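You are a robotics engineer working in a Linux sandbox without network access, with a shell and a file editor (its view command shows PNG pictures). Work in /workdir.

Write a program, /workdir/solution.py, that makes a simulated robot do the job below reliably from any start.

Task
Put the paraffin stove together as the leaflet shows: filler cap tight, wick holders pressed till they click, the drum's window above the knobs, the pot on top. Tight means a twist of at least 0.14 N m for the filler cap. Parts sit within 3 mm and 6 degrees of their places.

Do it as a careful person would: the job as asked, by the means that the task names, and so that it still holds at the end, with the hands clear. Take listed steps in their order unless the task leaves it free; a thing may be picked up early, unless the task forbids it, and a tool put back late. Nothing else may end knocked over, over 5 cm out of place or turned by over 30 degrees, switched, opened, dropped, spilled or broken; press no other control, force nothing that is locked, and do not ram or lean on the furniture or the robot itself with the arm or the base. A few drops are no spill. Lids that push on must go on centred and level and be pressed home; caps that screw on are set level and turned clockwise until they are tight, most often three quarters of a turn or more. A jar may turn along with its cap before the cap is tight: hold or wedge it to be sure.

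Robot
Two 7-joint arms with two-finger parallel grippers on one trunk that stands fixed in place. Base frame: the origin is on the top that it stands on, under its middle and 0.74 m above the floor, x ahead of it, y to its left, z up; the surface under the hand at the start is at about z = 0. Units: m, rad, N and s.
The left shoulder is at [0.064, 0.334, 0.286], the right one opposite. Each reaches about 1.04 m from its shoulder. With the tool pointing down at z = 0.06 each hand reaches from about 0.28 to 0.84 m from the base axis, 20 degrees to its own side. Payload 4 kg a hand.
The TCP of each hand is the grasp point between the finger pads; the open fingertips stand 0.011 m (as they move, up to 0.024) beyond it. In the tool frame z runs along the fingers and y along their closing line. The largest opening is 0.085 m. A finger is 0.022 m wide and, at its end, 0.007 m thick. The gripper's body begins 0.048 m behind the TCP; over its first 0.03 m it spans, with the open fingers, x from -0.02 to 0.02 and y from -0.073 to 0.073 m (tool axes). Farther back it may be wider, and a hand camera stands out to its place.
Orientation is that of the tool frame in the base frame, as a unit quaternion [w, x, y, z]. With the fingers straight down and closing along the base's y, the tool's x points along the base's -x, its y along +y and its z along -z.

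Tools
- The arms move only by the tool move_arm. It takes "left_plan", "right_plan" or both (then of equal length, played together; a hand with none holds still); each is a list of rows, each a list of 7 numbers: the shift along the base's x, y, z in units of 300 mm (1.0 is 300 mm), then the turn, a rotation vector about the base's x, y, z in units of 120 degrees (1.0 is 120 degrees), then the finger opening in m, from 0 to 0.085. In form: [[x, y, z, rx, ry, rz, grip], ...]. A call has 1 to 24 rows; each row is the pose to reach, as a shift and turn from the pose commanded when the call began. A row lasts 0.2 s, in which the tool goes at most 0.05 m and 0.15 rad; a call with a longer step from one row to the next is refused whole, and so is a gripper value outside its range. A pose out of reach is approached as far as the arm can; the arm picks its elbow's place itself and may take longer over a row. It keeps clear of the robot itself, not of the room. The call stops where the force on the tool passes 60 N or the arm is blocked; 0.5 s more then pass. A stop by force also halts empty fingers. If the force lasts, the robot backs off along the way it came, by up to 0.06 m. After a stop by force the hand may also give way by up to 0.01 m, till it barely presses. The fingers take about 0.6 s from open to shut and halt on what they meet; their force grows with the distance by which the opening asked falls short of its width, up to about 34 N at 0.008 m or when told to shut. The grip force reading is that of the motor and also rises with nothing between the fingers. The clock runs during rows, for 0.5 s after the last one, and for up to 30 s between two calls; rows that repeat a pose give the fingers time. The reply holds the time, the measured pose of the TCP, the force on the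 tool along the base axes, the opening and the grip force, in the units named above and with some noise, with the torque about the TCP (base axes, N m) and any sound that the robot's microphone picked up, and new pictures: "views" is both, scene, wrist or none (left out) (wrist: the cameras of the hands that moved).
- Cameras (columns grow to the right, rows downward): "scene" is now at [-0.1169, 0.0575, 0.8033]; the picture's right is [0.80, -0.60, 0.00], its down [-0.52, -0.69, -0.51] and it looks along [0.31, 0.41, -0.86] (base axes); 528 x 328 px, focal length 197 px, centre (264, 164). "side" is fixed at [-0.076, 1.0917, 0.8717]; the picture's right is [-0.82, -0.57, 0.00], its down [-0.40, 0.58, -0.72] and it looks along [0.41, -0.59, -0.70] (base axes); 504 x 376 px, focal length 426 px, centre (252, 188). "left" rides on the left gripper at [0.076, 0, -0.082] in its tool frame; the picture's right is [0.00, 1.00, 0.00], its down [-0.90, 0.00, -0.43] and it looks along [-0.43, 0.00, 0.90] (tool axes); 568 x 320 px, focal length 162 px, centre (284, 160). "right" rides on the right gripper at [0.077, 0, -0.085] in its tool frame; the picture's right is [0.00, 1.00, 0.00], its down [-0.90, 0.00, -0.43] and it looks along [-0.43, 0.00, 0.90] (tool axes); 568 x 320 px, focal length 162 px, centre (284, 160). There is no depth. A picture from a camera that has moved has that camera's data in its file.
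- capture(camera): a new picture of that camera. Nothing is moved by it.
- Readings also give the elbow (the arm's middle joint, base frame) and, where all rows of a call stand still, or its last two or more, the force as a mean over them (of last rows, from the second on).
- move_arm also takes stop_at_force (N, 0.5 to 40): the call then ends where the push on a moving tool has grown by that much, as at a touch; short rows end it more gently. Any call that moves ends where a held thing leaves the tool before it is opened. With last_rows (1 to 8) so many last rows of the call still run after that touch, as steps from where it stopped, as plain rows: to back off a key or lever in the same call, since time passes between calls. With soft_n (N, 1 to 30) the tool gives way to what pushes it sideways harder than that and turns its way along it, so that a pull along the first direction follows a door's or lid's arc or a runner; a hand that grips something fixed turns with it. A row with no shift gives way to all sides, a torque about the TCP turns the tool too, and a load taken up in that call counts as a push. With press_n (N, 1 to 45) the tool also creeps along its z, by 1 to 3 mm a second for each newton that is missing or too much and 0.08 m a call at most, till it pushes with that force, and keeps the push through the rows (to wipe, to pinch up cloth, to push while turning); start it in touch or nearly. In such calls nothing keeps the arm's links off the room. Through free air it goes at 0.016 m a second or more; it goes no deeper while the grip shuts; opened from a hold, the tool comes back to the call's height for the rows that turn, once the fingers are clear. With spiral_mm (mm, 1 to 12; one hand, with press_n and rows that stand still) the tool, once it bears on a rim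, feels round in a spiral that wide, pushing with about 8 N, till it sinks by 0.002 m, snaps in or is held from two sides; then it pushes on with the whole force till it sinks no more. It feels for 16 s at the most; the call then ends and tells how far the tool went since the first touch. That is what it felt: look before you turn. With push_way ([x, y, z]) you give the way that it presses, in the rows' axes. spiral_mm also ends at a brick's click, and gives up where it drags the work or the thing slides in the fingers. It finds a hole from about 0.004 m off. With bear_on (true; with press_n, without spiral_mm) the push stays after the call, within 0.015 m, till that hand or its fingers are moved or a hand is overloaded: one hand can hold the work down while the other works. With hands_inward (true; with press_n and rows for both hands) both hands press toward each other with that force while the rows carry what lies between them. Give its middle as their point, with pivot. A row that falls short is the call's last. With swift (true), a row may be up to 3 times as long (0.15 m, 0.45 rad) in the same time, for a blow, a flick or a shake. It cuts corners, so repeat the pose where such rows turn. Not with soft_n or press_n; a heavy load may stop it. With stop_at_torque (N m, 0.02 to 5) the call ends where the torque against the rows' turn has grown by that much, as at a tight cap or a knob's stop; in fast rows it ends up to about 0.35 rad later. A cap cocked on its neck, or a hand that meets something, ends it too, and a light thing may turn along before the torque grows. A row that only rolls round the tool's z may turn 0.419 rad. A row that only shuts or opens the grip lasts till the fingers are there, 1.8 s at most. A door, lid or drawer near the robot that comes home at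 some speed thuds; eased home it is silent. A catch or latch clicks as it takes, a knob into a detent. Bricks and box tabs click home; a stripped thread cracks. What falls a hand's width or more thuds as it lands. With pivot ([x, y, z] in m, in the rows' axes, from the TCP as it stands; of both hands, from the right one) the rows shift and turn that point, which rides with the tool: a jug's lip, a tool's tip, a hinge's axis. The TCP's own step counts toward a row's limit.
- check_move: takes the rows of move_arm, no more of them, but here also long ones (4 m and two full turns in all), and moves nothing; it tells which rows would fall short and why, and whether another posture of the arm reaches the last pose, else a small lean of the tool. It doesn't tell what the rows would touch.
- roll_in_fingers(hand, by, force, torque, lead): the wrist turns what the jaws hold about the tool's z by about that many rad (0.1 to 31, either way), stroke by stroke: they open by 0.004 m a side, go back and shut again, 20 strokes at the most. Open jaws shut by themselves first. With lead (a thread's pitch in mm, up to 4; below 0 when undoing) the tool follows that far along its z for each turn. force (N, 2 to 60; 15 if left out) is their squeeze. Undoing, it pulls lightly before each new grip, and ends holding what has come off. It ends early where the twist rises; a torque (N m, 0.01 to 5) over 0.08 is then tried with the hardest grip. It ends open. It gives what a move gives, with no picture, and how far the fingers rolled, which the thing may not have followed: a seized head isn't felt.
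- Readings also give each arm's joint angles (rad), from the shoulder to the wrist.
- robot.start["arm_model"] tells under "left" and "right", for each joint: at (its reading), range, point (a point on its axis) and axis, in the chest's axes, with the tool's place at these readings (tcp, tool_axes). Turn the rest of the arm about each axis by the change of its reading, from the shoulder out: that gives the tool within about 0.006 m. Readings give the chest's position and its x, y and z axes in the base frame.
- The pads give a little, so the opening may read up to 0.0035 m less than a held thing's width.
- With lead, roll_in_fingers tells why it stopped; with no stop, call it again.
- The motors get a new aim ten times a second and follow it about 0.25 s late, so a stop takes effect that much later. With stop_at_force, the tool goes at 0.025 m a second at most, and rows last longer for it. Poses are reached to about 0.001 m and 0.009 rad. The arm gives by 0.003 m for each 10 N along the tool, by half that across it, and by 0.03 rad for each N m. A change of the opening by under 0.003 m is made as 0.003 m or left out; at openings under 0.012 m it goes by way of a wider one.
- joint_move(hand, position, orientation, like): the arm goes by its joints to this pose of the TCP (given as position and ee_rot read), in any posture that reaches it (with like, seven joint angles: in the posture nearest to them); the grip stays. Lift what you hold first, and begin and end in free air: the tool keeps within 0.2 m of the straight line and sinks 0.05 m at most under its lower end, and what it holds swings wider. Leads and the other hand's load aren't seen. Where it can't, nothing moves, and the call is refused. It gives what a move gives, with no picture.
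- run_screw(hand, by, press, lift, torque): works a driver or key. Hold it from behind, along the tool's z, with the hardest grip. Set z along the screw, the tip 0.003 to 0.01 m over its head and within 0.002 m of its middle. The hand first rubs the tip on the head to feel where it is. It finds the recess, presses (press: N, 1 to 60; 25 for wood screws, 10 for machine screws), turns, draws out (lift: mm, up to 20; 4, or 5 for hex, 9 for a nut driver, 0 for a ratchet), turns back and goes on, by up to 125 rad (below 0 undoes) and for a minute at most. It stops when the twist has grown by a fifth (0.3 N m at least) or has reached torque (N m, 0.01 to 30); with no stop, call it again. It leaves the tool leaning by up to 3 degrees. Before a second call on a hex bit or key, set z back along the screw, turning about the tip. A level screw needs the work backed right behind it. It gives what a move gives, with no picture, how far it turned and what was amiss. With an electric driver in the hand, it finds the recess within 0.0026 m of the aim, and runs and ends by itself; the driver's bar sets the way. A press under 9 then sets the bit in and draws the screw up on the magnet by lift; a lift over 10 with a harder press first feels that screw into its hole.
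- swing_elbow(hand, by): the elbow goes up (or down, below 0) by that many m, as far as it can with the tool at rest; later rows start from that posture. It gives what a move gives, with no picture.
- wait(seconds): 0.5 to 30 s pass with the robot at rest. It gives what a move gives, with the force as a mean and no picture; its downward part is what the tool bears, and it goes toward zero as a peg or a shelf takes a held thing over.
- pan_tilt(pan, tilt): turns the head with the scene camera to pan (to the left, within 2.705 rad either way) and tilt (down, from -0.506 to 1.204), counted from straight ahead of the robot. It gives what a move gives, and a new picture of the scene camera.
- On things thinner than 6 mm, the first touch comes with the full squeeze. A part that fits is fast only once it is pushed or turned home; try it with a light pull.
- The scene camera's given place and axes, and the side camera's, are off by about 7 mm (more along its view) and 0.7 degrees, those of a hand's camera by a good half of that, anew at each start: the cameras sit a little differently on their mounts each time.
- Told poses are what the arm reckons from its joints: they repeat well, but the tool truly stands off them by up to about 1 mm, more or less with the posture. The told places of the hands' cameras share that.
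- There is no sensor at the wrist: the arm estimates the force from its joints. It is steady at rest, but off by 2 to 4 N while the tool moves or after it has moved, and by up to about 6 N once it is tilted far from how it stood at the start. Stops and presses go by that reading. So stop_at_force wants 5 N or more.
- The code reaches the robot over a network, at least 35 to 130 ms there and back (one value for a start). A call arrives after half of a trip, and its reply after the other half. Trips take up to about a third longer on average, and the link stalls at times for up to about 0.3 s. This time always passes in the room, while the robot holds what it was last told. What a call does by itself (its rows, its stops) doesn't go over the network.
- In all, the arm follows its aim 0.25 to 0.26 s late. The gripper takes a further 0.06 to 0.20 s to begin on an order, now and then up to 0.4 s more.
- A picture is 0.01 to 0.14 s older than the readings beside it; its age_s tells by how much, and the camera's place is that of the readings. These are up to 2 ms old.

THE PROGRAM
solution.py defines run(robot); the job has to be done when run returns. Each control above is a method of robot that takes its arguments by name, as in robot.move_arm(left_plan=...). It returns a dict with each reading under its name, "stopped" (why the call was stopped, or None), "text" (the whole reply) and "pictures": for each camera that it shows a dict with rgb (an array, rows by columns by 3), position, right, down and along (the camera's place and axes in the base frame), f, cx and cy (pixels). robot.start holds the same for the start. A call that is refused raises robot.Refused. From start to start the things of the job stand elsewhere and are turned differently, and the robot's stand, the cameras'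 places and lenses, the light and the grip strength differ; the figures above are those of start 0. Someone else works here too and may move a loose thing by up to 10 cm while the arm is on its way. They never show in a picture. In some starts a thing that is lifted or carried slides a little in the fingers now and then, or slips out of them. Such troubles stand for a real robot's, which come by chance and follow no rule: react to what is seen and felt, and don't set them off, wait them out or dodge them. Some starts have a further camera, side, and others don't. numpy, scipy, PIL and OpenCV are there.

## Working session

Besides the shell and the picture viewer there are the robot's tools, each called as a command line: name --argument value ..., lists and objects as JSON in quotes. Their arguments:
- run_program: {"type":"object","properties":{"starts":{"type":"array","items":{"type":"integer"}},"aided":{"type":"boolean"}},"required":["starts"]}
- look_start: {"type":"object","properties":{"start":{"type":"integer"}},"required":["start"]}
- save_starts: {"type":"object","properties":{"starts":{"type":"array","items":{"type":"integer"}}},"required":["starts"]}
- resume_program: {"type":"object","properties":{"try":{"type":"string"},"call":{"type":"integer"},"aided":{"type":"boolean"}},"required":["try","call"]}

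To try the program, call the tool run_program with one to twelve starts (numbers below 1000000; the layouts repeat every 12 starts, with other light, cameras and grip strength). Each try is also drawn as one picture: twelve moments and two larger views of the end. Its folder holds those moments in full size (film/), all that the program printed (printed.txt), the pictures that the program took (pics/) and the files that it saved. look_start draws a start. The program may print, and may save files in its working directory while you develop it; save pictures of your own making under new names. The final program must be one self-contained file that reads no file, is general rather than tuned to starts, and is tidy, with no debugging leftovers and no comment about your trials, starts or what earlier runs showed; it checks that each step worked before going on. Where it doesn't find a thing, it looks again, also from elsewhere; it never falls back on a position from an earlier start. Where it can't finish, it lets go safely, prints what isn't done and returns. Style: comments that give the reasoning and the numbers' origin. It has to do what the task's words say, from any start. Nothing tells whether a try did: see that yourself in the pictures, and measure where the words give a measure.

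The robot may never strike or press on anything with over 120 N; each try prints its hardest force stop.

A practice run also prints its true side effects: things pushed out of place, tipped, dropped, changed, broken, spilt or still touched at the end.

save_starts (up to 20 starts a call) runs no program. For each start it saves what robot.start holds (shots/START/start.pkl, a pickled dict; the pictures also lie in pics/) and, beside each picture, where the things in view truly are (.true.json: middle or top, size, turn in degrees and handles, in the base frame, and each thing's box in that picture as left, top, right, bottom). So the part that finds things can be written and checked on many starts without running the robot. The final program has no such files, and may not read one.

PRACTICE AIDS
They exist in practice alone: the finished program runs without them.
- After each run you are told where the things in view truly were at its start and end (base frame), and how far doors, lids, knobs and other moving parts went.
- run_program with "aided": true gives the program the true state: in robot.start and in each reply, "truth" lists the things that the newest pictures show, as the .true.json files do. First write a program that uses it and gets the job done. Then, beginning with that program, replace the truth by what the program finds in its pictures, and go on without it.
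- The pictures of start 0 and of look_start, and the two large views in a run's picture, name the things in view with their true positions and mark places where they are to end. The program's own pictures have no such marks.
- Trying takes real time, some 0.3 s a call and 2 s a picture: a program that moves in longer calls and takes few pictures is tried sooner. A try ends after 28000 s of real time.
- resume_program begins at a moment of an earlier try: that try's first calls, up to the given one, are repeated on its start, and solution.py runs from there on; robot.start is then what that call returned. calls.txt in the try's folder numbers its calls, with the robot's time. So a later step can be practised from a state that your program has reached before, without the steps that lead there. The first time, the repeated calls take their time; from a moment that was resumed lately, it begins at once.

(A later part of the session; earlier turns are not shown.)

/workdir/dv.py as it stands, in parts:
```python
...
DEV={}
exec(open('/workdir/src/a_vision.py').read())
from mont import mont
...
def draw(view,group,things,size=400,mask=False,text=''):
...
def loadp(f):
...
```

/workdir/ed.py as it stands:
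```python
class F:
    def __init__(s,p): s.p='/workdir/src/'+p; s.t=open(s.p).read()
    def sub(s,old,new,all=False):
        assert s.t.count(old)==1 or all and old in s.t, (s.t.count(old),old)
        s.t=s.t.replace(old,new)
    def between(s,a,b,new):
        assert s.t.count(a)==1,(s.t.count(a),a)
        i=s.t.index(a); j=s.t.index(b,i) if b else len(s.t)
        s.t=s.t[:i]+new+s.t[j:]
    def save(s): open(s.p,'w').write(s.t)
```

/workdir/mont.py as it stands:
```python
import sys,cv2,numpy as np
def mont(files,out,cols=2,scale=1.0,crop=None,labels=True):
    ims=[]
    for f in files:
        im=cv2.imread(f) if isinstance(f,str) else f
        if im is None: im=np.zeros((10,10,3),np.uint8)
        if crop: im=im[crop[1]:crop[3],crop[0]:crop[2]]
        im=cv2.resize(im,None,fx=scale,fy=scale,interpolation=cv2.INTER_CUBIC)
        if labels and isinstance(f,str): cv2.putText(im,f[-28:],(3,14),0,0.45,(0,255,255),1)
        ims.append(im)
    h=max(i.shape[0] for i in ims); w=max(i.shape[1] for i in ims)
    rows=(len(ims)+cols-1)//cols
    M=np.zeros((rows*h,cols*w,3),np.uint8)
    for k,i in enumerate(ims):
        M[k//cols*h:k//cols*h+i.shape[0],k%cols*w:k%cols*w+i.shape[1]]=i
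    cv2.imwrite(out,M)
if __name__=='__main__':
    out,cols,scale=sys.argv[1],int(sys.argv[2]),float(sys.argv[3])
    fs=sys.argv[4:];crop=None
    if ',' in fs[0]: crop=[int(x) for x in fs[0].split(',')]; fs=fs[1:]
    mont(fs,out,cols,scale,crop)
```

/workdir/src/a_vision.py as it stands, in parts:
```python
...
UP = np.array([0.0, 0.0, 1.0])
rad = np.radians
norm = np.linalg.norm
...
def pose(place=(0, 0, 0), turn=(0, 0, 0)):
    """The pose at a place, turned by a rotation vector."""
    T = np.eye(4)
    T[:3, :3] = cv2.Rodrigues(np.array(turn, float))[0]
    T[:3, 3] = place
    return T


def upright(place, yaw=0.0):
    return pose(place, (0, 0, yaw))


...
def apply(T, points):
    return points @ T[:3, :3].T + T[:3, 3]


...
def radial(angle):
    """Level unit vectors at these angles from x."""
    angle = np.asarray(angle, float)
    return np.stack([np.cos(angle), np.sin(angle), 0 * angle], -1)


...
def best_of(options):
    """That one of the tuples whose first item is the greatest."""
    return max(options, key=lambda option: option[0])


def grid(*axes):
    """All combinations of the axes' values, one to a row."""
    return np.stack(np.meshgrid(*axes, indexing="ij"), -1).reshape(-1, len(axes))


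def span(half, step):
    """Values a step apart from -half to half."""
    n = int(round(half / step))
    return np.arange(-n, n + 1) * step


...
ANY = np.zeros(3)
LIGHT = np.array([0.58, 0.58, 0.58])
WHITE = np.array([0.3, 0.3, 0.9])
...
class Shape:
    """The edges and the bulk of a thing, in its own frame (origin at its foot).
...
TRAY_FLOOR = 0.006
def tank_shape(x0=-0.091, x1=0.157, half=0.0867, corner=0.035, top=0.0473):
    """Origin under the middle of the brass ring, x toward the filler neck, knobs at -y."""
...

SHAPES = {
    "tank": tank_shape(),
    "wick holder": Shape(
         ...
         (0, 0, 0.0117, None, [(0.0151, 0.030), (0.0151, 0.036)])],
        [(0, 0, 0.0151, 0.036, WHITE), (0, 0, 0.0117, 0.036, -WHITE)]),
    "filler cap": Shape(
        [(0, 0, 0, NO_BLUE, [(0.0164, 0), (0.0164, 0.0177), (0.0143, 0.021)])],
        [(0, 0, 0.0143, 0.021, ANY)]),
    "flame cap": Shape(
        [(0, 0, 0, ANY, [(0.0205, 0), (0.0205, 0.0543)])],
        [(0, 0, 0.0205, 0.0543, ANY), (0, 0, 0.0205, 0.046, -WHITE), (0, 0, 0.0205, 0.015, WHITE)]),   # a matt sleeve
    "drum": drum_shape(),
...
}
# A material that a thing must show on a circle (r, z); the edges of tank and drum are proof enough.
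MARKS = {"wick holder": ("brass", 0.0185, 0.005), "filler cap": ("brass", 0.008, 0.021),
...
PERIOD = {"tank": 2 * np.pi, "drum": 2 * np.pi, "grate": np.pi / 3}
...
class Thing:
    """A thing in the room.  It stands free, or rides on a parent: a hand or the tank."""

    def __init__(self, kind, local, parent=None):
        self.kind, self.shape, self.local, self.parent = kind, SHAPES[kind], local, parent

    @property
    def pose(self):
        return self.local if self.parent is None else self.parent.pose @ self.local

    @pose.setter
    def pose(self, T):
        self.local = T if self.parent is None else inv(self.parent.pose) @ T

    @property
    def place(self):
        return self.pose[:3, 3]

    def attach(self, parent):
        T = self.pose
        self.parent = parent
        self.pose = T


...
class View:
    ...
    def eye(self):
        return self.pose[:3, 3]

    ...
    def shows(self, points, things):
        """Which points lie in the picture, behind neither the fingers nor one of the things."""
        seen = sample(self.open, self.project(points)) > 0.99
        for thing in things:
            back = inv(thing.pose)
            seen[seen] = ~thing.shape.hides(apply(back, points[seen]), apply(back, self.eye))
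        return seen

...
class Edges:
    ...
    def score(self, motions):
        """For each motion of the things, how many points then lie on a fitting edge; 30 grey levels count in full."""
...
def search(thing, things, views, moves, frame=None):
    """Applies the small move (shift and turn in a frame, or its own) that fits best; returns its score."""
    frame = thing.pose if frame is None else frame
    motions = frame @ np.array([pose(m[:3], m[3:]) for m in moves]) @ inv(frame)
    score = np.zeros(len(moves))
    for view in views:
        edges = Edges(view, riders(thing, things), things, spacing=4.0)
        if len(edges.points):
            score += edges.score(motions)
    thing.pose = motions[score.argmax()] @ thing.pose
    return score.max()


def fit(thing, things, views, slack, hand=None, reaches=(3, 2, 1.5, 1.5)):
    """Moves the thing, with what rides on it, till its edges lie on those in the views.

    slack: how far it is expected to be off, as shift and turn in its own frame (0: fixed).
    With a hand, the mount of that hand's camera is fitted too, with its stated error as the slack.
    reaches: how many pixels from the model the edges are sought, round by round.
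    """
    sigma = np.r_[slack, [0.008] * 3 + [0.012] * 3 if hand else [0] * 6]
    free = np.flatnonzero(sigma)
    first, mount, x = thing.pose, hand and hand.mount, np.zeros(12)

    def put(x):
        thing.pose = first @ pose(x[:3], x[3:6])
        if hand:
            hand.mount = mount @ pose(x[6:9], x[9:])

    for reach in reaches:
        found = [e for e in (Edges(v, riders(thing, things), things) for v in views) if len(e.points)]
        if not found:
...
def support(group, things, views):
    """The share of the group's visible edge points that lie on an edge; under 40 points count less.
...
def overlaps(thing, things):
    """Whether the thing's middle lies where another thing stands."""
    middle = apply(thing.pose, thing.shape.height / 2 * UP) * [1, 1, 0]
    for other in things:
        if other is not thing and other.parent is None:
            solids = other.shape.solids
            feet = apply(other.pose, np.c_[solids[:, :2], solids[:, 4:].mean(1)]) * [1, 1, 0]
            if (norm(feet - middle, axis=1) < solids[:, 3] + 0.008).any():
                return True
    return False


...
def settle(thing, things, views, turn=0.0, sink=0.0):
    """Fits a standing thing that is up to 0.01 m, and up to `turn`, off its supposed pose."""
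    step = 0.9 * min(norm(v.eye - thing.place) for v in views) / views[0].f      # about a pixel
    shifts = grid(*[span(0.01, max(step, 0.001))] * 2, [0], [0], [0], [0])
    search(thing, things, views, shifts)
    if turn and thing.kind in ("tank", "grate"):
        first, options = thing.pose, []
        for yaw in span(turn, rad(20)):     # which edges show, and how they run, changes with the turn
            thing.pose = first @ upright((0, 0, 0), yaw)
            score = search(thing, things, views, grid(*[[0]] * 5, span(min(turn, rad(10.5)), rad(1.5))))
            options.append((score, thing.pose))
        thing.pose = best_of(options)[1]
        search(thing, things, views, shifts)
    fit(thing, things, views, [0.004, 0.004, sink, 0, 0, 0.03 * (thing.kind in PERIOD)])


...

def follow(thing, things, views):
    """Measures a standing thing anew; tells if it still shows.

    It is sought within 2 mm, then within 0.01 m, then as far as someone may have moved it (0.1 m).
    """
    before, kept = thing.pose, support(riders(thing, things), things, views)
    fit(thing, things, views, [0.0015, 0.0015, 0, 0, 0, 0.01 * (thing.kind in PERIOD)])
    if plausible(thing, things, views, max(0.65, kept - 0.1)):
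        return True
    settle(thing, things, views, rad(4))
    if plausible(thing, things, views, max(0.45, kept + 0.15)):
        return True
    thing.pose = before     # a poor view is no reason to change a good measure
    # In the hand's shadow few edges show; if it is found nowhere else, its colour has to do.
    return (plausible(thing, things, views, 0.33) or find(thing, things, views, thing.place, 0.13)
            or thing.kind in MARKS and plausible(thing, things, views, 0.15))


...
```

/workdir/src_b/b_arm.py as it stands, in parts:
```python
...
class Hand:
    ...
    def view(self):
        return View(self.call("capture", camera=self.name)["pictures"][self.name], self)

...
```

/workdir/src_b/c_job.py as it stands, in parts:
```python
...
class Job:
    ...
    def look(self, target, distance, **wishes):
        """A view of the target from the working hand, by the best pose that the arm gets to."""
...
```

run_program --starts '[79,0,4]' --aided true

```text
start 79: the program ran to its end; ended at 405 s after 212 calls; force stops 0; side effects: none; picture: runs/030_start79/film.png
truly, at the start (base frame, m): stove tank middle [0.242, 0.008, 0.039], turned -63.0 degrees; flame cap middle [0.269, -0.23, 0.034], turned -94.0 degrees; flame cap middle [0.264, -0.3, 0.034], turned -94.0 degrees; flame cap middle [0.259, -0.369, 0.034], turned -94.0 degrees; stove drum middle [0.351, 0.409, 0.061], turned -36.0 degrees; pot grate middle [0.221, 0.295, 0.017], turned -86.0 degrees; stone dizi pot middle [0.361, -0.349, 0.06], turned -94.0 degrees; wick holder middle [0.194, -0.225, 0.024], turned -94.0 degrees; wick holder middle [0.189, -0.294, 0.024], turned -94.0 degrees; wick holder middle [0.184, -0.364, 0.024], turned -94.0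 degrees; filler cap middle [0.215, -0.424, 0.017], turned -94.0 degrees; stove leaflet middle [0.624, -0.072, 0.133], turned -90.0 degrees; right stove tray middle [0.317, -0.327, 0.007], turned -94.0 degrees; yellow t-shirt middle [0.151, -0.609, 0.033], its own corners (two of the hem, then the upper outer ends) [[0.087, -0.604, 0.001], [0.125, -0.614, 0.001], [0.176, -0.702, 0.001], [0.101, -0.53, 0.001]], the middle of its top edge [0.248, -0.625, 0.002], 22% lying open
truly, at the end (base frame, m): stove tank middle [0.242, 0.008, 0.039], turned -63.0 degrees; flame cap middle [0.271, -0.22, 0.026], turned -35.0 degrees; flame cap middle [0.244, -0.308, 0.034], turned -108.0 degrees; flame cap middle [0.265, -0.361, 0.034], turned -93.0 degrees; stove drum middle [0.351, 0.409, 0.061], turned -36.0 degrees; pot grate middle [0.221, 0.295, 0.017], turned -86.0 degrees; stone dizi pot middle [0.379, -0.287, 0.06], turned -92.0 degrees; wick holder middle [0.183, -0.201, 0.028], turned -167.0 degrees; wick holder middle [0.186, -0.298, 0.024], turned -94.0 degrees; wick holder middle [0.175, -0.351, 0.023], turned 96.0 degrees; filler cap middle [0.201, -0.446, 0.022], turned -43.0 degrees; yellow t-shirt middle [0.151, -0.609, 0.033], its own corners (two of the hem, then the upper outer ends) [[0.087, -0.604, 0.001], [0.125, -0.614, 0.001], [0.176, -0.702, 0.001], [0.101, -0.53, 0.001]], the middle of its top edge [0.248, -0.625, 0.002], 22% lying open

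start 0: the program ran to its end; ended at 478 s after 251 calls; force stops 0; side effects: none; picture: runs/030_start0/film.png
truly, at the start (base frame, m): stove tank middle [0.342, 0.464, 0.039], turned -102.0 degrees; flame cap middle [0.311, 0.225, 0.034], turned -93.0 degrees; flame cap middle [0.307, 0.156, 0.034], turned -93.0 degrees; flame cap middle [0.303, 0.086, 0.034], turned -93.0 degrees; stove drum middle [0.426, 0.844, 0.061], turned -38.0 degrees; pot grate middle [0.291, 0.737, 0.017], turned -88.0 degrees; stone dizi pot middle [0.405, 0.108, 0.06], turned -93.0 degrees; wick holder middle [0.236, 0.229, 0.024], turned -93.0 degrees; wick holder middle [0.232, 0.16, 0.024], turned -93.0 degrees; wick holder middle [0.229, 0.09, 0.024], turned -93.0 degrees; filler cap middle [0.26, 0.031, 0.017], turned -93.0 degrees; right stove tray middle [0.361, 0.129, 0.007], turned -93.0 degrees; yellow t-shirt middle [0.201, -0.159, 0.033], its own corners (two of the hem, then the upper outer ends) [[0.137, -0.154, 0.001], [0.175, -0.164, 0.001], [0.226, -0.252, 0.001], [0.151, -0.08, 0.001]], the middle of its top edge [0.298, -0.175, 0.002], 22% lying open; stove leaflet middle [0.662, 0.355, 0.133], turned -89.0 degrees
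truly, at the end (base frame, m): stove tank middle [0.342, 0.464, 0.039], turned -102.0 degrees; flame cap middle [0.323, 0.231, 0.034], turned -112.0 degrees; flame cap middle [0.293, 0.156, 0.034], turned -106.0 degrees; flame cap middle [0.289, 0.068, 0.034], turned -92.0 degrees; stove drum middle [0.426, 0.844, 0.061], turned -38.0 degrees; pot grate middle [0.291, 0.737, 0.017], turned -88.0 degrees; stone dizi pot middle [0.435, 0.159, 0.06], turned -92.0 degrees; wick holder middle [0.236, 0.229, 0.024], turned -93.0 degrees; wick holder middle [0.222, 0.134, 0.024], turned -37.0 degrees; wick holder middle [0.21, 0.097, 0.032], turned -24.0 degrees; filler cap middle [0.237, 0.026, 0.017], turned -85.0 degrees; left stove tray middle [0.38, 0.79, 0.007], turned -88.0 degrees; folded red t-shirt middle [0.151, -0.54, 0.01], turned -91.0 degrees

start 4: the program ran to its end; ended at 402 s after 196 calls; force stops 0; side effects: none; picture: runs/030_start4/film.png
truly, at the start (base frame, m): stove tank middle [0.51, 0.004, 0.039], turned 169.0 degrees; flame cap middle [0.294, 0.035, 0.034], turned -179.0 degrees; flame cap middle [0.224, 0.034, 0.034], turned -179.0 degrees; flame cap middle [0.155, 0.032, 0.034], turned -179.0 degrees; stove drum middle [0.884, -0.12, 0.061], turned -143.0 degrees; pot grate middle [0.814, 0.038, 0.017], turned 167.0 degrees; stone dizi pot middle [0.185, -0.067, 0.06], turned -179.0 degrees; wick holder middle [0.293, 0.11, 0.024], turned -179.0 degrees; wick holder middle [0.223, 0.108, 0.024], turned -179.0 degrees; wick holder middle [0.153, 0.107, 0.024], turned -179.0 degrees; filler cap middle [0.096, 0.071, 0.017], turned -179.0 degrees; stove leaflet middle [0.41, -0.328, 0.133], turned -180.0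 degrees; right stove tray middle [0.202, -0.022, 0.007], turned -179.0 degrees
truly, at the end (base frame, m): stove tank middle [0.51, 0.004, 0.039], turned 169.0 degrees; flame cap middle [0.279, 0.009, 0.034], turned -169.0 degrees; flame cap middle [0.196, 0.012, 0.034], turned -173.0 degrees; flame cap middle [0.155, 0.032, 0.034], turned -179.0 degrees; stove drum middle [0.884, -0.12, 0.061], turned -143.0 degrees; pot grate middle [0.814, 0.038, 0.017], turned 167.0 degrees; stone dizi pot middle [0.13, -0.081, 0.06], turned -178.0 degrees; wick holder middle [0.274, 0.124, 0.024], turned -138.0 degrees; wick holder middle [0.249, 0.086, 0.023], turned -35.0 degrees; wick holder middle [0.153, 0.107, 0.024], turned -179.0 degrees; filler cap middle [0.104, 0.093, 0.017], turned 158.0 degrees
```

```bash
cd /workdir && for s in 79 0 4; do grep -E "truth|TROUBLE" runs/030_start$s/log.txt | sed -E "s/'size.*'yaw/'yaw/" | cut -c1-190; done; python3 mont.py v/a.png 4 0.7 250,0,886,520 $(ls runs/030_start79/o/*near*.jpg | head -18 | awk 'NR%3!=0')
```

```text
  104.7 c51 truth {'name': 'filler cap', 'centre': [0.201, -0.446, 0.022], 'yaw': -43.0, 'tilt': 25, 'foot_top_z': [0.003, 0.042]}
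  152.9 c77 truth {'name': 'wick holder', 'centre': [0.183, -0.201, 0.028], 'yaw': -167.0, 'tilt': 13, 'foot_top_z': [0.005, 0.051]}
  200.1 c103 truth {'name': 'flame cap', 'centre': [0.265, -0.299, 0.034], 'yaw': -93.0, 'tilt': 0, 'foot_top_z': [0.006, 0.061]}
  245.1 c129 truth {'name': 'stone dizi pot', 'centre': [0.359, -0.289, 0.06], 'yaw': -84.0, 'tilt': 0, 'foot_top_z': [0.006, 0.114]}
  335.7 c174 truth {'name': 'wick holder', 'centre': [0.174, -0.351, 0.023], 'yaw': 96.0, 'tilt': 100, 'foot_top_z': [-0.005, 0.051]}
  376.5 c199 truth {'name': 'flame cap', 'centre': [0.244, -0.308, 0.034], 'yaw': -108.0, 'tilt': 0, 'foot_top_z': [0.006, 0.061]}
  195.6 c94 truth {'name': 'filler cap', 'centre': [0.235, 0.03, 0.017], 'yaw': -86.0, 'tilt': 0, 'foot_top_z': [0.006, 0.027]}
  252.2 c122 truth {'name': 'wick holder', 'centre': [0.222, 0.133, 0.024], 'yaw': -36.0, 'tilt': 0, 'foot_top_z': [0.006, 0.042]}
  298.4 c148 truth {'name': 'flame cap', 'centre': [0.289, 0.068, 0.034], 'yaw': -92.0, 'tilt': 0, 'foot_top_z': [0.006, 0.061]}
  345.0 c173 truth {'name': 'stone dizi pot', 'centre': [0.435, 0.159, 0.06], 'yaw': -92.0, 'tilt': 0, 'foot_top_z': [0.006, 0.114]}
  404.5 c214 truth {'name': 'wick holder', 'centre': [0.21, 0.097, 0.032], 'yaw': -24.0, 'tilt': 59, 'foot_top_z': [-0.001, 0.065]}
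  453.9 c242 truth {'name': 'flame cap', 'centre': [0.293, 0.156, 0.034], 'yaw': -106.0, 'tilt': 0, 'foot_top_z': [0.006, 0.061]}
  110.4 c49 truth {'name': 'filler cap', 'centre': [0.104, 0.093, 0.017], 'yaw': 158.0, 'tilt': 0, 'foot_top_z': [0.006, 0.027]}
  178.1 c80 truth {'name': 'wick holder', 'centre': [0.274, 0.124, 0.024], 'yaw': -138.0, 'tilt': 0, 'foot_top_z': [0.006, 0.042]}
  226.4 c105 truth {'name': 'flame cap', 'centre': [0.279, 0.009, 0.034], 'yaw': -169.0, 'tilt': 0, 'foot_top_z': [0.006, 0.061]}
  275.2 c133 truth {'name': 'stone dizi pot', 'centre': [0.13, -0.081, 0.06], 'yaw': -178.0, 'tilt': 0, 'foot_top_z': [0.006, 0.114]}
  328.5 c159 truth {'name': 'wick holder', 'centre': [0.153, 0.107, 0.024], 'yaw': -179.0, 'tilt': 0, 'foot_top_z': [0.006, 0.042]}
  374.1 c184 truth {'name': 'flame cap', 'centre': [0.196, 0.012, 0.034], 'yaw': -173.0, 'tilt': 0, 'foot_top_z': [0.006, 0.061]}
```

View /workdir/v/a.png

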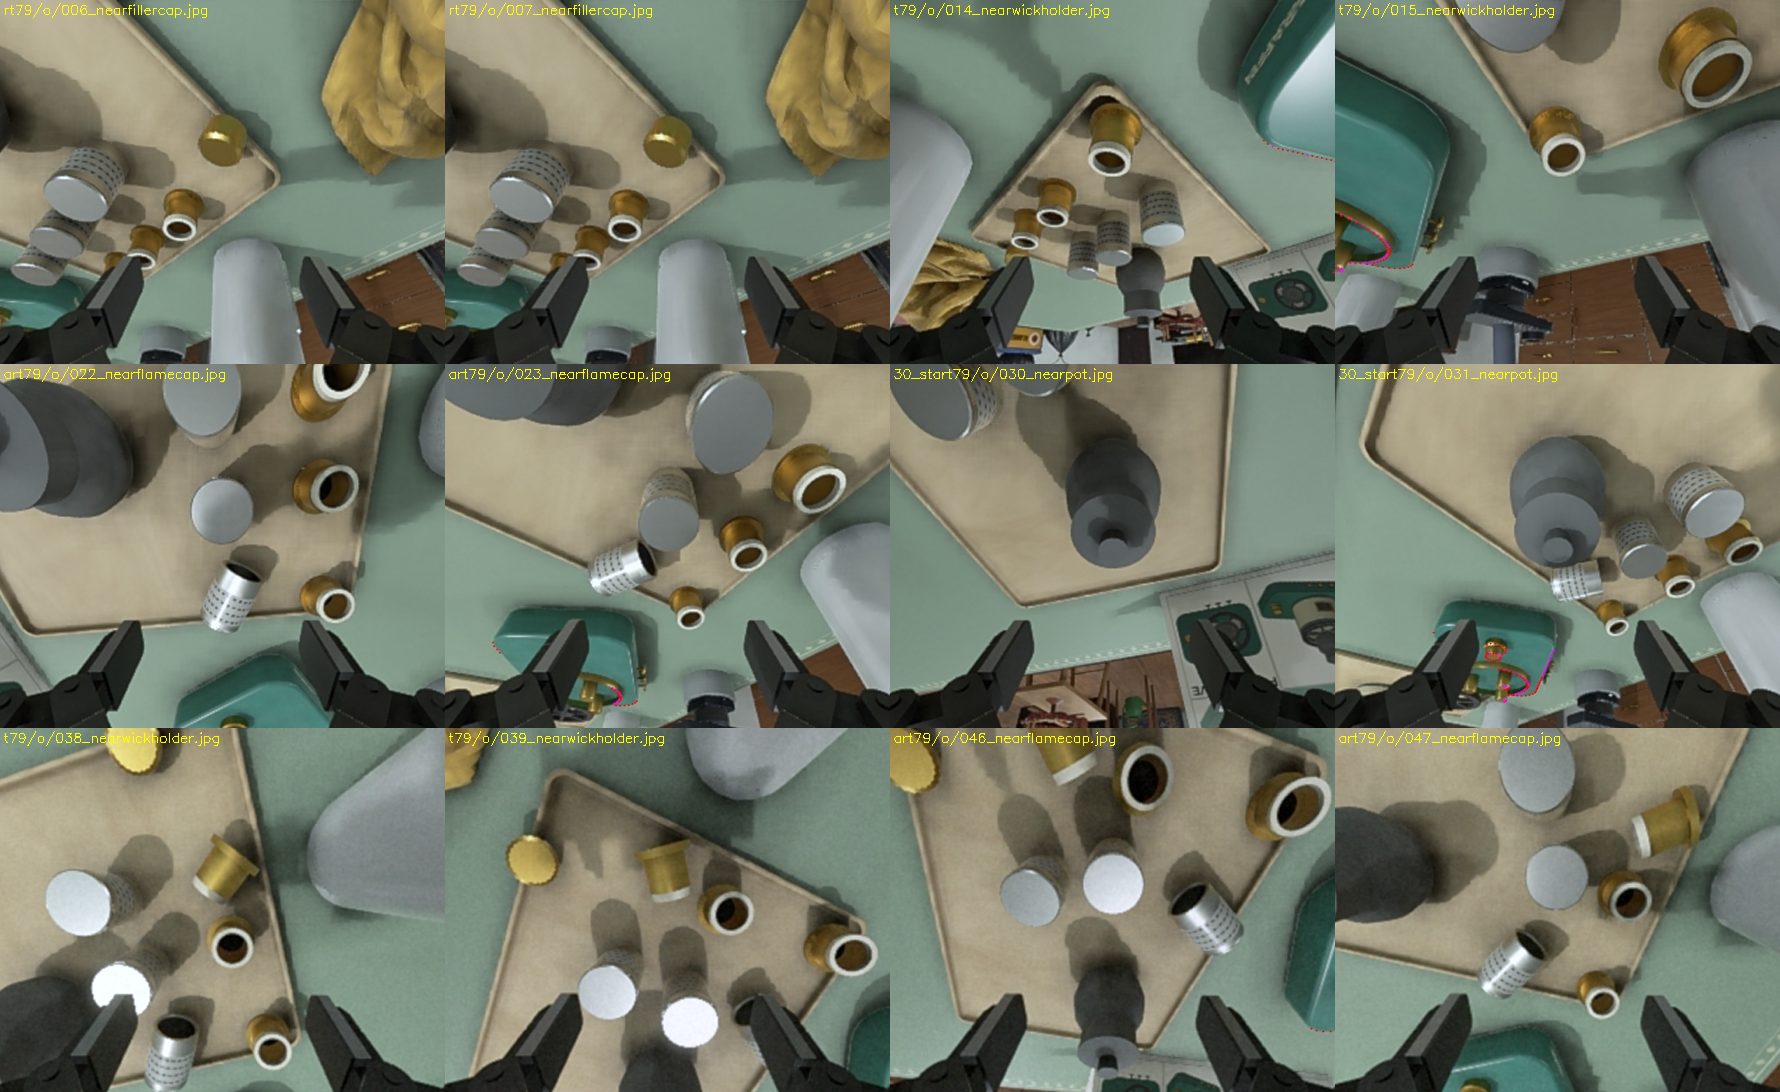

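```bash
cd /workdir && cat > e2.py <<'E'
from ed import F
f=F('a_vision.py')
f.sub('''SHAPES = {
    "tank": tank_shape(),''','''def mouth(outer, inner):
    """The edges of a cap's open foot, which show only from below; inside it is dark."""
    out = [radial(np.arange(0, 2 * np.pi, 0.001 / r)) for r in (outer, inner)]
    return [(r * o, o, contrast, lambda eye, *_: eye[:, 2] < -0.15)
            for r, o, contrast in zip((outer, inner), out, (ANY, -LIGHT))]


SHAPES = {
    "tank": tank_shape(),''')
f.sub('''        [(0, 0, 0.0151, 0.036, WHITE), (0, 0, 0.0117, 0.036, -WHITE)]),''','''        [(0, 0, 0.0151, 0.036, WHITE), (0, 0, 0.0117, 0.036, -WHITE)], mouth(0.0117)),''')
f.sub('''        [(0, 0, 0.0143, 0.021, ANY)]),''','''        [(0, 0, 0.0143, 0.021, ANY)], mouth(0.011)),''')
f.sub('''        [(0, 0, 0.0205, 0.0543, ANY), (0, 0, 0.0205, 0.046, -WHITE), (0, 0, 0.0205, 0.015, WHITE)]),   # a matt sleeve''',
'''        [(0, 0, 0.0205, 0.0543, ANY), (0, 0, 0.0205, 0.046, -WHITE), (0, 0, 0.0205, 0.015, WHITE)],    # a matt sleeve
        mouth(0.019)),''')
f.between('def mouth(outer, inner):','SHAPES = {','''def mouth(r):
    """The edge of the dark opening in a part's foot, which shows only once the part has fallen over."""
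    out = radial(np.arange(0, 2 * np.pi, 0.001 / r))
    return [(r * out, out, -LIGHT, lambda eye, *_: eye[:, 2] < -0.15)]


''')
f.sub('''    def attach(self, parent):''','''    @property
    def middle(self):
        return apply(self.pose, self.shape.height / 2 * UP)

    @property
    def fallen(self):
        """Whether it is loose and leans by over 8 degrees, or lies."""
        return self.parent is None and self.pose[2, 2] < 0.99

    @property
    def turns(self):
        """Whether a turn about the vertical changes its look."""
        return self.kind in PERIOD or self.fallen

    def attach(self, parent):''')
f.sub('''    """Applies the small move (shift and turn in a frame, or its own) that fits best; returns its score."""
    frame = thing.pose if frame is None else frame''','''    """Applies the small move (shift and turn in a frame, or about its foot) that fits best; returns its score."""
    frame = pose(thing.place) if frame is None else frame''')
f.sub("slack: how far it is expected to be off, as shift and turn in its own frame (0: fixed).","slack: how far it is expected to be off, as shift and turn about its foot (0: fixed).")
f.sub('''    first, mount, x = thing.pose, hand and hand.mount, np.zeros(12)
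''','''    foot, mount, x = thing.place, hand and hand.mount, np.zeros(12)
    first = pose(-foot) @ thing.pose
''')
f.sub("        thing.pose = first @ pose(x[:3], x[3:6])","        thing.pose = pose(foot + x[:3], x[3:6]) @ first")
f.sub("    middle = apply(thing.pose, thing.shape.height / 2 * UP) * [1, 1, 0]\n","    middle = thing.middle * [1, 1, 0]\n")
f.sub("0.03 * (thing.kind in PERIOD)]","0.03 * thing.turns]")
f.sub("0.01 * (thing.kind in PERIOD)]","0.01 * thing.turns]")
f.sub('''def follow(thing, things, views):''','''def find_fallen(part, things, views, spot):
    """Looks within 0.02 m of a spot for a part that leans or lies; tells if it shows.

    Its axis is tried in all directions, 22.5 degrees apart, each time resting on the floor.  The best
    few are fitted freely, since it may also lie on a tray's rim.  They have to beat the present pose.
    """
    options, guesses = [(support([part], things, views) + 0.08, part.pose)], []
    shifts = grid(*[span(0.02, 0.002)] * 2, [0], [0], [0], [0])
    _, _, _, r, foot, top = part.shape.solids.T
    for tilt in rad(np.arange(0, 181, 22.5)):
        lowest = (np.minimum(foot * np.cos(tilt), top * np.cos(tilt)) - r * np.sin(tilt)).min()
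        for yaw in np.linspace(0, 2 * np.pi, max(1, round(16 * np.sin(tilt))), endpoint=False):
            part.pose = upright((TRAY_FLOOR - lowest) * UP, yaw) @ pose(turn=(0, tilt, 0))
            part.pose = pose((spot - part.middle) * [1, 1, 0]) @ part.pose
            guesses.append((search(part, things, views, shifts), part.pose))
    for _, part.pose in sorted(guesses, key=lambda guess: -guess[0])[:10]:
        fit(part, things, views, [0.005, 0.005, 0.004, 0.2, 0.2, 0.2], reaches=(4, 3, 2, 1.5, 1.5))
        if all(view.shows(part.middle[None], [t for t in things if t is not part]) for view in views):
            options.append((support([part], things, views), part.pose))
    score, part.pose = best_of(options)
    return score > 0.55


def follow(thing, things, views):''')
f.save()
E
python3 e2.py; cat > t_fall.py <<'E'
from dv import *
import time,re
ims=[]
for run in sys.argv[1:]:
  fs=sorted(glob.glob(run+'/o/*.pkl'))
  for tag,n in (('far',2),('near',3)):
    g=[f for f in fs if '_'+tag in f]
    for i in range(0,len(g)-n+1,n):
        L=[loadp(f) for f in g[i:i+n]]; views=[l[0] for l in L][:2]; things=L[0][1]
        kind={'fillercap':'filler cap','wickholder':'wick holder','flamecap':'flame cap','pot':'pot'}[g[i].split(tag)[-1][:-4]]
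        for x in views[0].truth:
            k=[q for q in('filler cap','wick holder','flame cap','pot') if x['name'].endswith(q)]
            c=np.array(x['centre'])
            if not k or (x['tilt']<5 and (k[0]!=kind or any(norm(t.middle-c)<.01 for t in things))): continue
            if tag=='near' and max(norm(v.eye-c) for v in views)>.22: continue
            others=[t for t in things if norm(t.middle-c)>.03 or t.kind!=k[0]]
            p=Thing(k[0],upright((0,0,-1))); t0=time.time()
            ok=find_fallen(p,others+[p],views,c+np.random.uniform(-.008,.008,3))
            tilt=np.degrees(np.arccos(p.pose[2,2])); s=support([p],others+[p],views)
            print(g[i][8:24],tag,k[0],'true tilt',x['tilt'],'got %.0f'%tilt,'err',np.round(1000*(p.middle-c),1),'sup %.2f'%s,'%.1fs'%(time.time()-t0),'' if abs(tilt-x['tilt'])<10 and norm(p.middle-c)<.005 else '<<<<')
            if tag=='near' and x['tilt']>5 and ok: ims+=[draw(v,[p],others+[p],200,text='%d %.0f %.2f'%(x['tilt'],tilt,s)) for v in views]
mont(ims[:40],'v/a.png',8)
E
python3 t_fall.py runs/030_start79 runs/030_start0 runs/030_start4
```

```text
_start79/o/004_f far filler cap true tilt 25 got 32 err [4.  2.5 7.9] sup 0.86 1.4s <<<<
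_start79/o/012_f far wick holder true tilt 13 got 13 err [0.1 0.  0.5] sup 0.75 1.9s 
_start79/o/012_f far filler cap true tilt 25 got 30 err [1.1 1.1 3. ] sup 0.88 1.5s 
_start79/o/020_f far flame cap true tilt 89 got 45 err [ 0.5 -7.2 11.1] sup 0.58 2.2s <<<<
_start79/o/020_f far wick holder true tilt 13 got 13 err [-0.2 -0.2  0.7] sup 0.76 1.9s 
_start79/o/020_f far filler cap true tilt 25 got 24 err [-0.6 -0.5  0.4] sup 0.86 1.4s 
_start79/o/028_f far flame cap true tilt 89 got 44 err [ 4.9 -0.1  9.6] sup 0.51 2.0s <<<<
_start79/o/028_f far pot true tilt 0 got 0 err [ 0.8 -0.2  0.6] sup 0.86 2.5s 
_start79/o/028_f far wick holder true tilt 13 got 13 err [-0.4 -0.2  0. ] sup 0.77 2.0s 
_start79/o/028_f far filler cap true tilt 25 got 34 err [3.6 2.5 7.4] sup 0.89 1.3s <<<<
_start79/o/036_f far flame cap true tilt 89 got 64 err [-4.4 -9.6  4.9] sup 0.56 2.1s <<<<
_start79/o/036_f far wick holder true tilt 13 got 13 err [-0.1 -0.5  1.4] sup 0.76 1.6s 
_start79/o/036_f far wick holder true tilt 100 got 92 err [ 0.3 22.6  2.8] sup 0.25 1.3s <<<<
_start79/o/036_f far filler cap true tilt 25 got 0 err [ -201.    446.  -1011.5] sup 0.16 0.9s <<<<
_start79/o/044_f far flame cap true tilt 89 got 42 err [ 4.7 -2.3 12.7] sup 0.58 1.9s <<<<
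_start79/o/044_f far flame cap true tilt 0 got 1 err [1.3 0.3 1.9] sup 0.84 2.2s 
_start79/o/044_f far wick holder true tilt 13 got 13 err [ 1.5 -1.4  3.4] sup 0.79 1.8s 
_start79/o/044_f far wick holder true tilt 100 got 0 err [ -175.   351. -1005.] sup 0.04 1.5s <<<<
_start79/o/044_f far filler cap true tilt 25 got 0 err [ -201.    446.  -1011.5] sup 0.16 1.0s <<<<
_start79/o/006_n near filler cap true tilt 25 got 22 err [ 0.7 -2.2  2. ] sup 0.72 2.1s 
_start79/o/014_n near wick holder true tilt 13 got 13 err [ 0.1 -0.4 -0.5] sup 0.80 2.5s 
_start79/o/030_n near pot true tilt 0 got 0 err [ 0.6 -0.1 -0.6] sup 0.82 3.4s 
_start79/o/038_n near wick holder true tilt 100 got 75 err [0.1 0.7 3.8] sup 0.39 2.6s <<<<
_start79/o/038_n near filler cap true tilt 25 got 32 err [ 2.6 -1.8 -0.9] sup 0.86 1.5s 
_start79/o/046_n near flame cap true tilt 89 got 111 err [-1.7 -1.2  0.9] sup 0.56 2.6s <<<<
_start79/o/046_n near flame cap true tilt 0 got 1 err [ 0.9  0.5 -3.5] sup 0.54 2.9s 
_start79/o/046_n near wick holder true tilt 100 got 107 err [-1.6 -0.8  1. ] sup 0.55 1.7s 
_start0/o/004_fa far filler cap true tilt 0 got 0 err [ -235.    -30.  -1006.5] sup 0.09 1.3s <<<<
_start0/o/012_fa far wick holder true tilt 0 got 2 err [2.  0.5 5.4] sup 0.80 2.7s <<<<
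_start0/o/020_fa far flame cap true tilt 0 got 0 err [-0.9  0.5 -3.9] sup 0.77 3.5s 
_start0/o/020_fa far flame cap true tilt 0 got 1 err [-0.5  0.4 -0.6] sup 0.78 3.5s 
_start0/o/028_fa far pot true tilt 0 got 0 err [-0.4 -0.   0.4] sup 0.93 3.1s 
_start0/o/042_fa far wick holder true tilt 0 got 3 err [ 1.6 -0.1  4.9] sup 0.76 1.8s <<<<
_start0/o/042_fa far wick holder true tilt 59 got 59 err [-0.  -0.4  0. ] sup 0.72 2.0s 
_start0/o/051_fa far flame cap true tilt 0 got 21 err [-8.5  0.   1.5] sup 0.86 2.5s <<<<
_start0/o/051_fa far flame cap true tilt 0 got 1 err [-0.4  0.2 -0. ] sup 0.75 2.3s 
_start0/o/051_fa far wick holder true tilt 59 got 49 err [ 0.7 -0.1  1.6] sup 0.73 1.9s 
_start0/o/006_ne near filler cap true tilt 0 got 2 err [-0.2 -0.6  1. ] sup 0.81 2.3s 
_start0/o/014_ne near wick holder true tilt 0 got 0 err [-0.3  0.1  0.2] sup 0.74 2.7s 
_start0/o/022_ne near flame cap true tilt 0 got 0 err [-0.2 -0.  -0.6] sup 0.72 3.1s 
_start0/o/030_ne near pot true tilt 0 got 0 err [-0.4 -0.2  0.2] sup 0.85 3.8s 
_start0/o/044_ne near wick holder true tilt 0 got 0 err [-0.2 -0.3 -0.2] sup 0.74 3.6s 
_start0/o/044_ne near wick holder true tilt 59 got 60 err [ 0.4 -0.7 -0. ] sup 0.56 2.3s 
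_start0/o/053_ne near flame cap true tilt 0 got 0 err [-0.4 -0.2 -1.2] sup 0.72 3.5s 
_start0/o/053_ne near flame cap true tilt 0 got 0 err [-0.4 -0.1 -1. ] sup 0.67 2.6s 
_start0/o/053_ne near wick holder true tilt 59 got 0 err [ -210.   -97. -1014.] sup 0.00 1.5s <<<<
_start4/o/004_fa far filler cap true tilt 0 got 14 err [ 1.4 -4.6  8.5] sup 0.96 1.4s <<<<
_start4/o/012_fa far wick holder true tilt 0 got 1 err [-2.4  0.8 -0.5] sup 0.76 1.9s 
_start4/o/020_fa far flame cap true tilt 0 got 19 err [7.3 2.8 0.3] sup 0.75 2.3s <<<<
_start4/o/028_fa far pot true tilt 0 got 0 err [-0.1 -1.2  0.7] sup 0.90 2.6s 
_start4/o/036_fa far wick holder true tilt 0 got 3 err [-2.3  0.1  1.2] sup 0.70 2.0s 
_start4/o/036_fa far wick holder true tilt 100 got 91 err [-2.1  0.7  0.5] sup 0.70 1.8s 
_start4/o/044_fa far flame cap true tilt 0 got 1 err [-0.6  0.2  0.4] sup 0.84 2.2s 
_start4/o/044_fa far flame cap true tilt 0 got 5 err [-1.6  1.4 -2.6] sup 0.81 2.3s 
_start4/o/044_fa far wick holder true tilt 100 got 101 err [-1.9 -0.8  2.7] sup 0.82 1.8s 
_start4/o/006_ne near filler cap true tilt 0 got 2 err [-0.5  0.5  2.2] sup 0.67 2.1s 
_start4/o/014_ne near wick holder true tilt 0 got 0 err [-0.8 -0.2  0.3] sup 0.77 3.5s 
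_start4/o/022_ne near flame cap true tilt 0 got 0 err [-0.2  0.1 -0.8] sup 0.75 4.0s 
_start4/o/030_ne near pot true tilt 0 got 0 err [-0.3  0.2  0.5] sup 0.84 3.1s 
_start4/o/046_ne near flame cap true tilt 0 got 0 err [-0.2  0.5 -0.7] sup 0.85 2.6s 
_start4/o/046_ne near flame cap true tilt 0 got 1 err [-0.9  0.2 -1.9] sup 0.74 2.8s 
```

```bash
cd /workdir && cat > t_fall2.py <<'E'
from dv import *
ims=[]
for f,k,tl in [('runs/030_start79/o/%s*.pkl'%n,k,t) for n,k,t in (('022','flame cap',89),('023','flame cap',89),('046','flame cap',89),('047','flame cap',89),('020','flame cap',89),('021','flame cap',89),('038','wick holder',100),('039','wick holder',100),('047','wick holder',100),('036','wick holder',100),('037','wick holder',100),('040','wick holder',100))]:
    v,things=loadp(glob.glob(f)[0])
    x=[x for x in v.truth if x['name']==k and abs(x['tilt']-tl)<3]
    if not x: continue
    x=x[0];c=np.array(x['centre'])
    others=[t for t in things if norm(t.middle-c)>.03 or t.kind!=k]
    p=Thing(k,np.eye(4));o=[]
    for yaw in rad(np.arange(0,360,5)):
        p.pose=upright((0,0,0),yaw)@pose(turn=(0,rad(x['tilt']),0)); p.pose=pose(c-p.middle)@p.pose
        o.append((support([p],others+[p],[v]),p.pose,np.degrees(yaw)))
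    s,p.pose,y=best_of(o)
    ims.append(draw(v,[p],others+[p],300,text='%s %.2f yaw %.0f'%(f[-8:-5],s,y)))
mont(ims,'v/a.png',6)
E
python3 t_fall2.py
```

```text
(no output)
```

View /workdir/v/a.png

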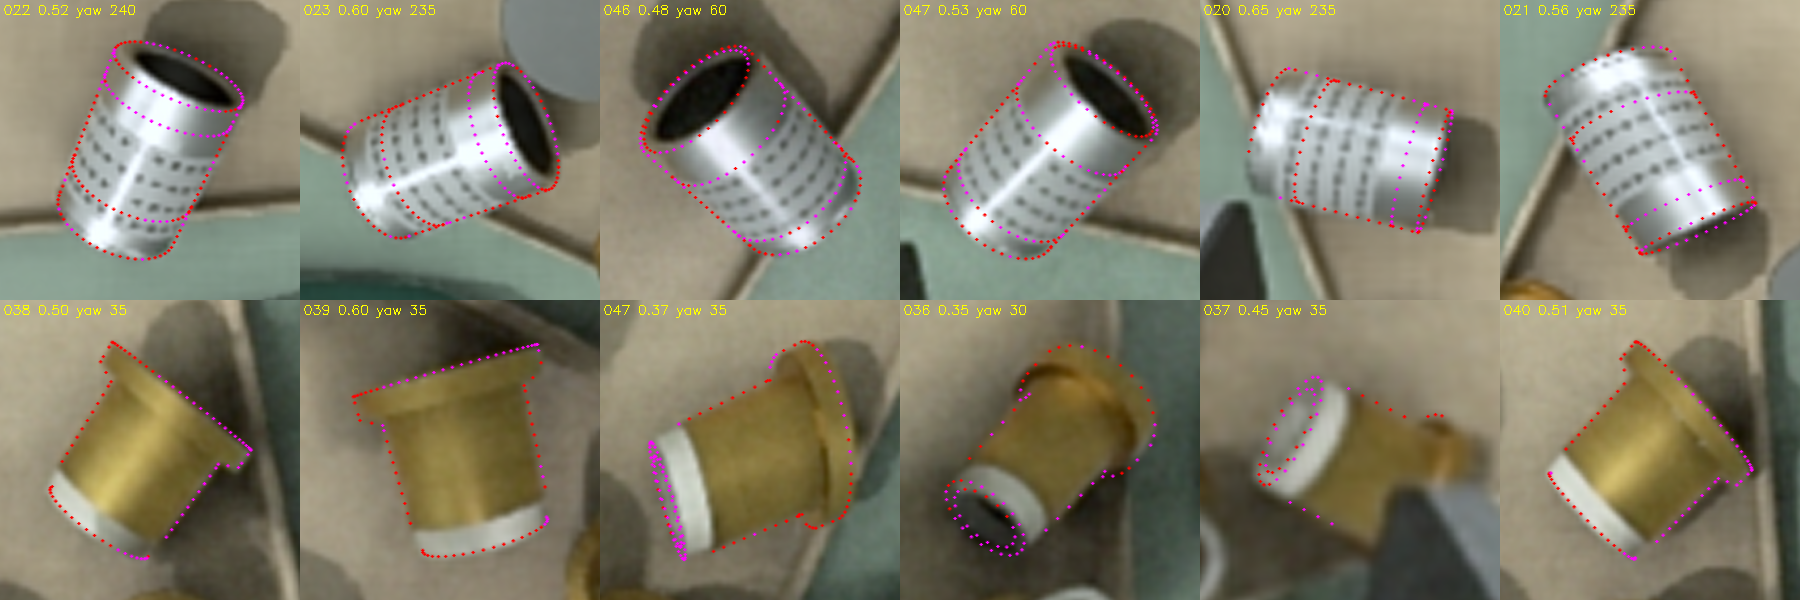

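```bash
cd /workdir && cat > e3.py <<'E'
from ed import F
f=F('a_vision.py')
f.between('def mouth(r):','SHAPES = {','')
f.sub(', mouth(0.0117)),','),'); f.sub(', mouth(0.011)),','),')
f.sub('''WHITE)],    # a matt sleeve
        mouth(0.019)),''','''WHITE)]),   # a matt sleeve''')
f.sub('''# A material that a thing must show''','''# A part that lies catches the light otherwise, and shows the dark opening in its foot, which tells its ends apart.
LYING = {
    "wick holder": Shape(
        [(0, 0, 0.0117, ANY, [(0.0204, 0), (0.0204, 0.0048), (0.016, 0.0052), (0.016, 0.030), (0.0151, 0.036)])],
        [(0, 0, 0.016, 0.030, ANY), (0, 0, 0.0151, 0.036, ANY), (0, 0, 0.0117, 0.036, -LIGHT),
         (0, 0, 0.0117, 0, -LIGHT)]),
    "filler cap": Shape(
        [(0, 0, 0, ANY, [(0.0164, 0), (0.0164, 0.0177), (0.0143, 0.021)])],
        [(0, 0, 0.0143, 0.021, ANY), (0, 0, 0.011, 0, -LIGHT)]),
    "flame cap": Shape(
        [(0, 0, 0, ANY, [(0.0205, 0), (0.0205, 0.0543)])],
        [(0, 0, 0.0205, 0.0543, ANY), (0, 0, 0.0172, 0, -LIGHT)]),
}
# A material that a thing must show''')
f.sub('''        self.kind, self.shape, self.local, self.parent = kind, SHAPES[kind], local, parent
''','''        self.kind, self.local, self.parent = kind, local, parent

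    @property
    def shape(self):
        lies = self.parent is None and self.local[2, 2] < 0.7       # tilted by over 45 degrees
        return (LYING if lies and self.kind in LYING else SHAPES)[self.kind]
''')
f.sub('''            guesses.append((search(part, things, views, shifts), part.pose))''','''            search(part, things, views, shifts)
            guesses.append((support([part], things, views), part.pose))''')
f.save()
E
python3 e3.py; python3 t_fall2.py;  python3 t_fall.py runs/030_start79 runs/030_start0 runs/030_start4 > fall.txt; grep -v "true tilt 0" fall.txt; grep "true tilt 0.*<<<" fall.txt; python3 t_fall2.py
```

```text
_start79/o/004_f far filler cap true tilt 25 got 23 err [-2.  -1.9 -3.1] sup 0.85 2.4s 
_start79/o/012_f far wick holder true tilt 13 got 13 err [ 0.8 -0.4  1.5] sup 0.74 3.8s 
_start79/o/012_f far filler cap true tilt 25 got 29 err [2.8 1.9 5.3] sup 0.86 3.0s <<<<
_start79/o/020_f far flame cap true tilt 89 got 68 err [ -6.4 -12.7   3.9] sup 0.78 2.7s <<<<
_start79/o/020_f far wick holder true tilt 13 got 13 err [-0.1 -0.4  0.9] sup 0.76 2.9s 
_start79/o/020_f far filler cap true tilt 25 got 24 err [-0.5 -0.4  0.6] sup 0.86 2.9s 
_start79/o/028_f far flame cap true tilt 89 got 66 err [ -4.2 -11.8   6.4] sup 0.62 2.9s <<<<
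_start79/o/028_f far wick holder true tilt 13 got 13 err [-0.5 -0.2 -0.1] sup 0.75 4.0s 
_start79/o/028_f far filler cap true tilt 25 got 23 err [ 0.1 -0.2  0.9] sup 0.89 3.2s 
_start79/o/036_f far flame cap true tilt 89 got 70 err [ -7.7 -11.8   2. ] sup 0.70 3.8s <<<<
_start79/o/036_f far wick holder true tilt 13 got 13 err [-0.2 -0.4  1.3] sup 0.76 4.5s 
_start79/o/036_f far wick holder true tilt 100 got 100 err [ 0.8 24.6  1. ] sup 0.46 2.5s <<<<
_start79/o/036_f far filler cap true tilt 25 got 0 err [ -201.    446.  -1011.5] sup 0.16 1.4s <<<<
_start79/o/044_f far flame cap true tilt 89 got 72 err [ -8.  -12.4   2.7] sup 0.77 3.0s <<<<
_start79/o/044_f far wick holder true tilt 13 got 13 err [-0.2 -0.4  1.1] sup 0.78 3.7s 
_start79/o/044_f far wick holder true tilt 100 got 112 err [ 9.7 19.8  3.4] sup 0.38 3.1s <<<<
_start79/o/044_f far filler cap true tilt 25 got 0 err [ -201.    446.  -1011.5] sup 0.16 1.8s <<<<
_start79/o/006_n near filler cap true tilt 25 got 155 err [ 0.3 -2.1 -1.4] sup 0.73 3.4s <<<<
_start79/o/014_n near wick holder true tilt 13 got 13 err [ 0.  -0.3 -0.4] sup 0.79 4.5s 
_start79/o/038_n near wick holder true tilt 100 got 92 err [-0.4 -2.6  0.7] sup 0.59 3.9s 
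_start79/o/038_n near filler cap true tilt 25 got 33 err [ 2.7 -1.9 -0.9] sup 0.85 2.3s 
_start79/o/046_n near flame cap true tilt 89 got 72 err [ 1.5  4.1 -0.9] sup 0.80 3.4s <<<<
_start79/o/046_n near wick holder true tilt 100 got 105 err [-1.4 -0.7  1.8] sup 0.70 2.8s 
_start0/o/042_fa far wick holder true tilt 59 got 60 err [-1.8 -1.  -2.5] sup 0.78 2.3s 
_start0/o/051_fa far wick holder true tilt 59 got 60 err [-0.2 -0.6  0.2] sup 0.73 2.3s 
_start0/o/044_ne near wick holder true tilt 59 got 69 err [-2.1 -2.2 -2.2] sup 0.49 4.3s 
_start0/o/053_ne near wick holder true tilt 59 got 0 err [ -210.   -97. -1014.] sup 0.00 2.2s <<<<
_start4/o/036_fa far wick holder true tilt 100 got 89 err [-2.   0.7  0.1] sup 0.78 2.7s <<<<
_start4/o/044_fa far wick holder true tilt 100 got 100 err [-1.5  0.5 -0.9] sup 0.84 3.7s 
_start0/o/004_fa far filler cap true tilt 0 got 0 err [ -235.    -30.  -1006.5] sup 0.09 2.0s <<<<
_start0/o/051_fa far flame cap true tilt 0 got 22 err [-7.2 -8.5  6.8] sup 0.73 1.9s <<<<
_start4/o/004_fa far filler cap true tilt 0 got 14 err [ 1.1 -4.3  7.9] sup 0.96 2.1s <<<<
_start4/o/020_fa far flame cap true tilt 0 got 18 err [7.1 2.5 0.7] sup 0.75 2.1s <<<<
_start4/o/044_fa far flame cap true tilt 0 got 15 err [-2.6  5.3  0.4] sup 0.78 3.2s <<<<
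```

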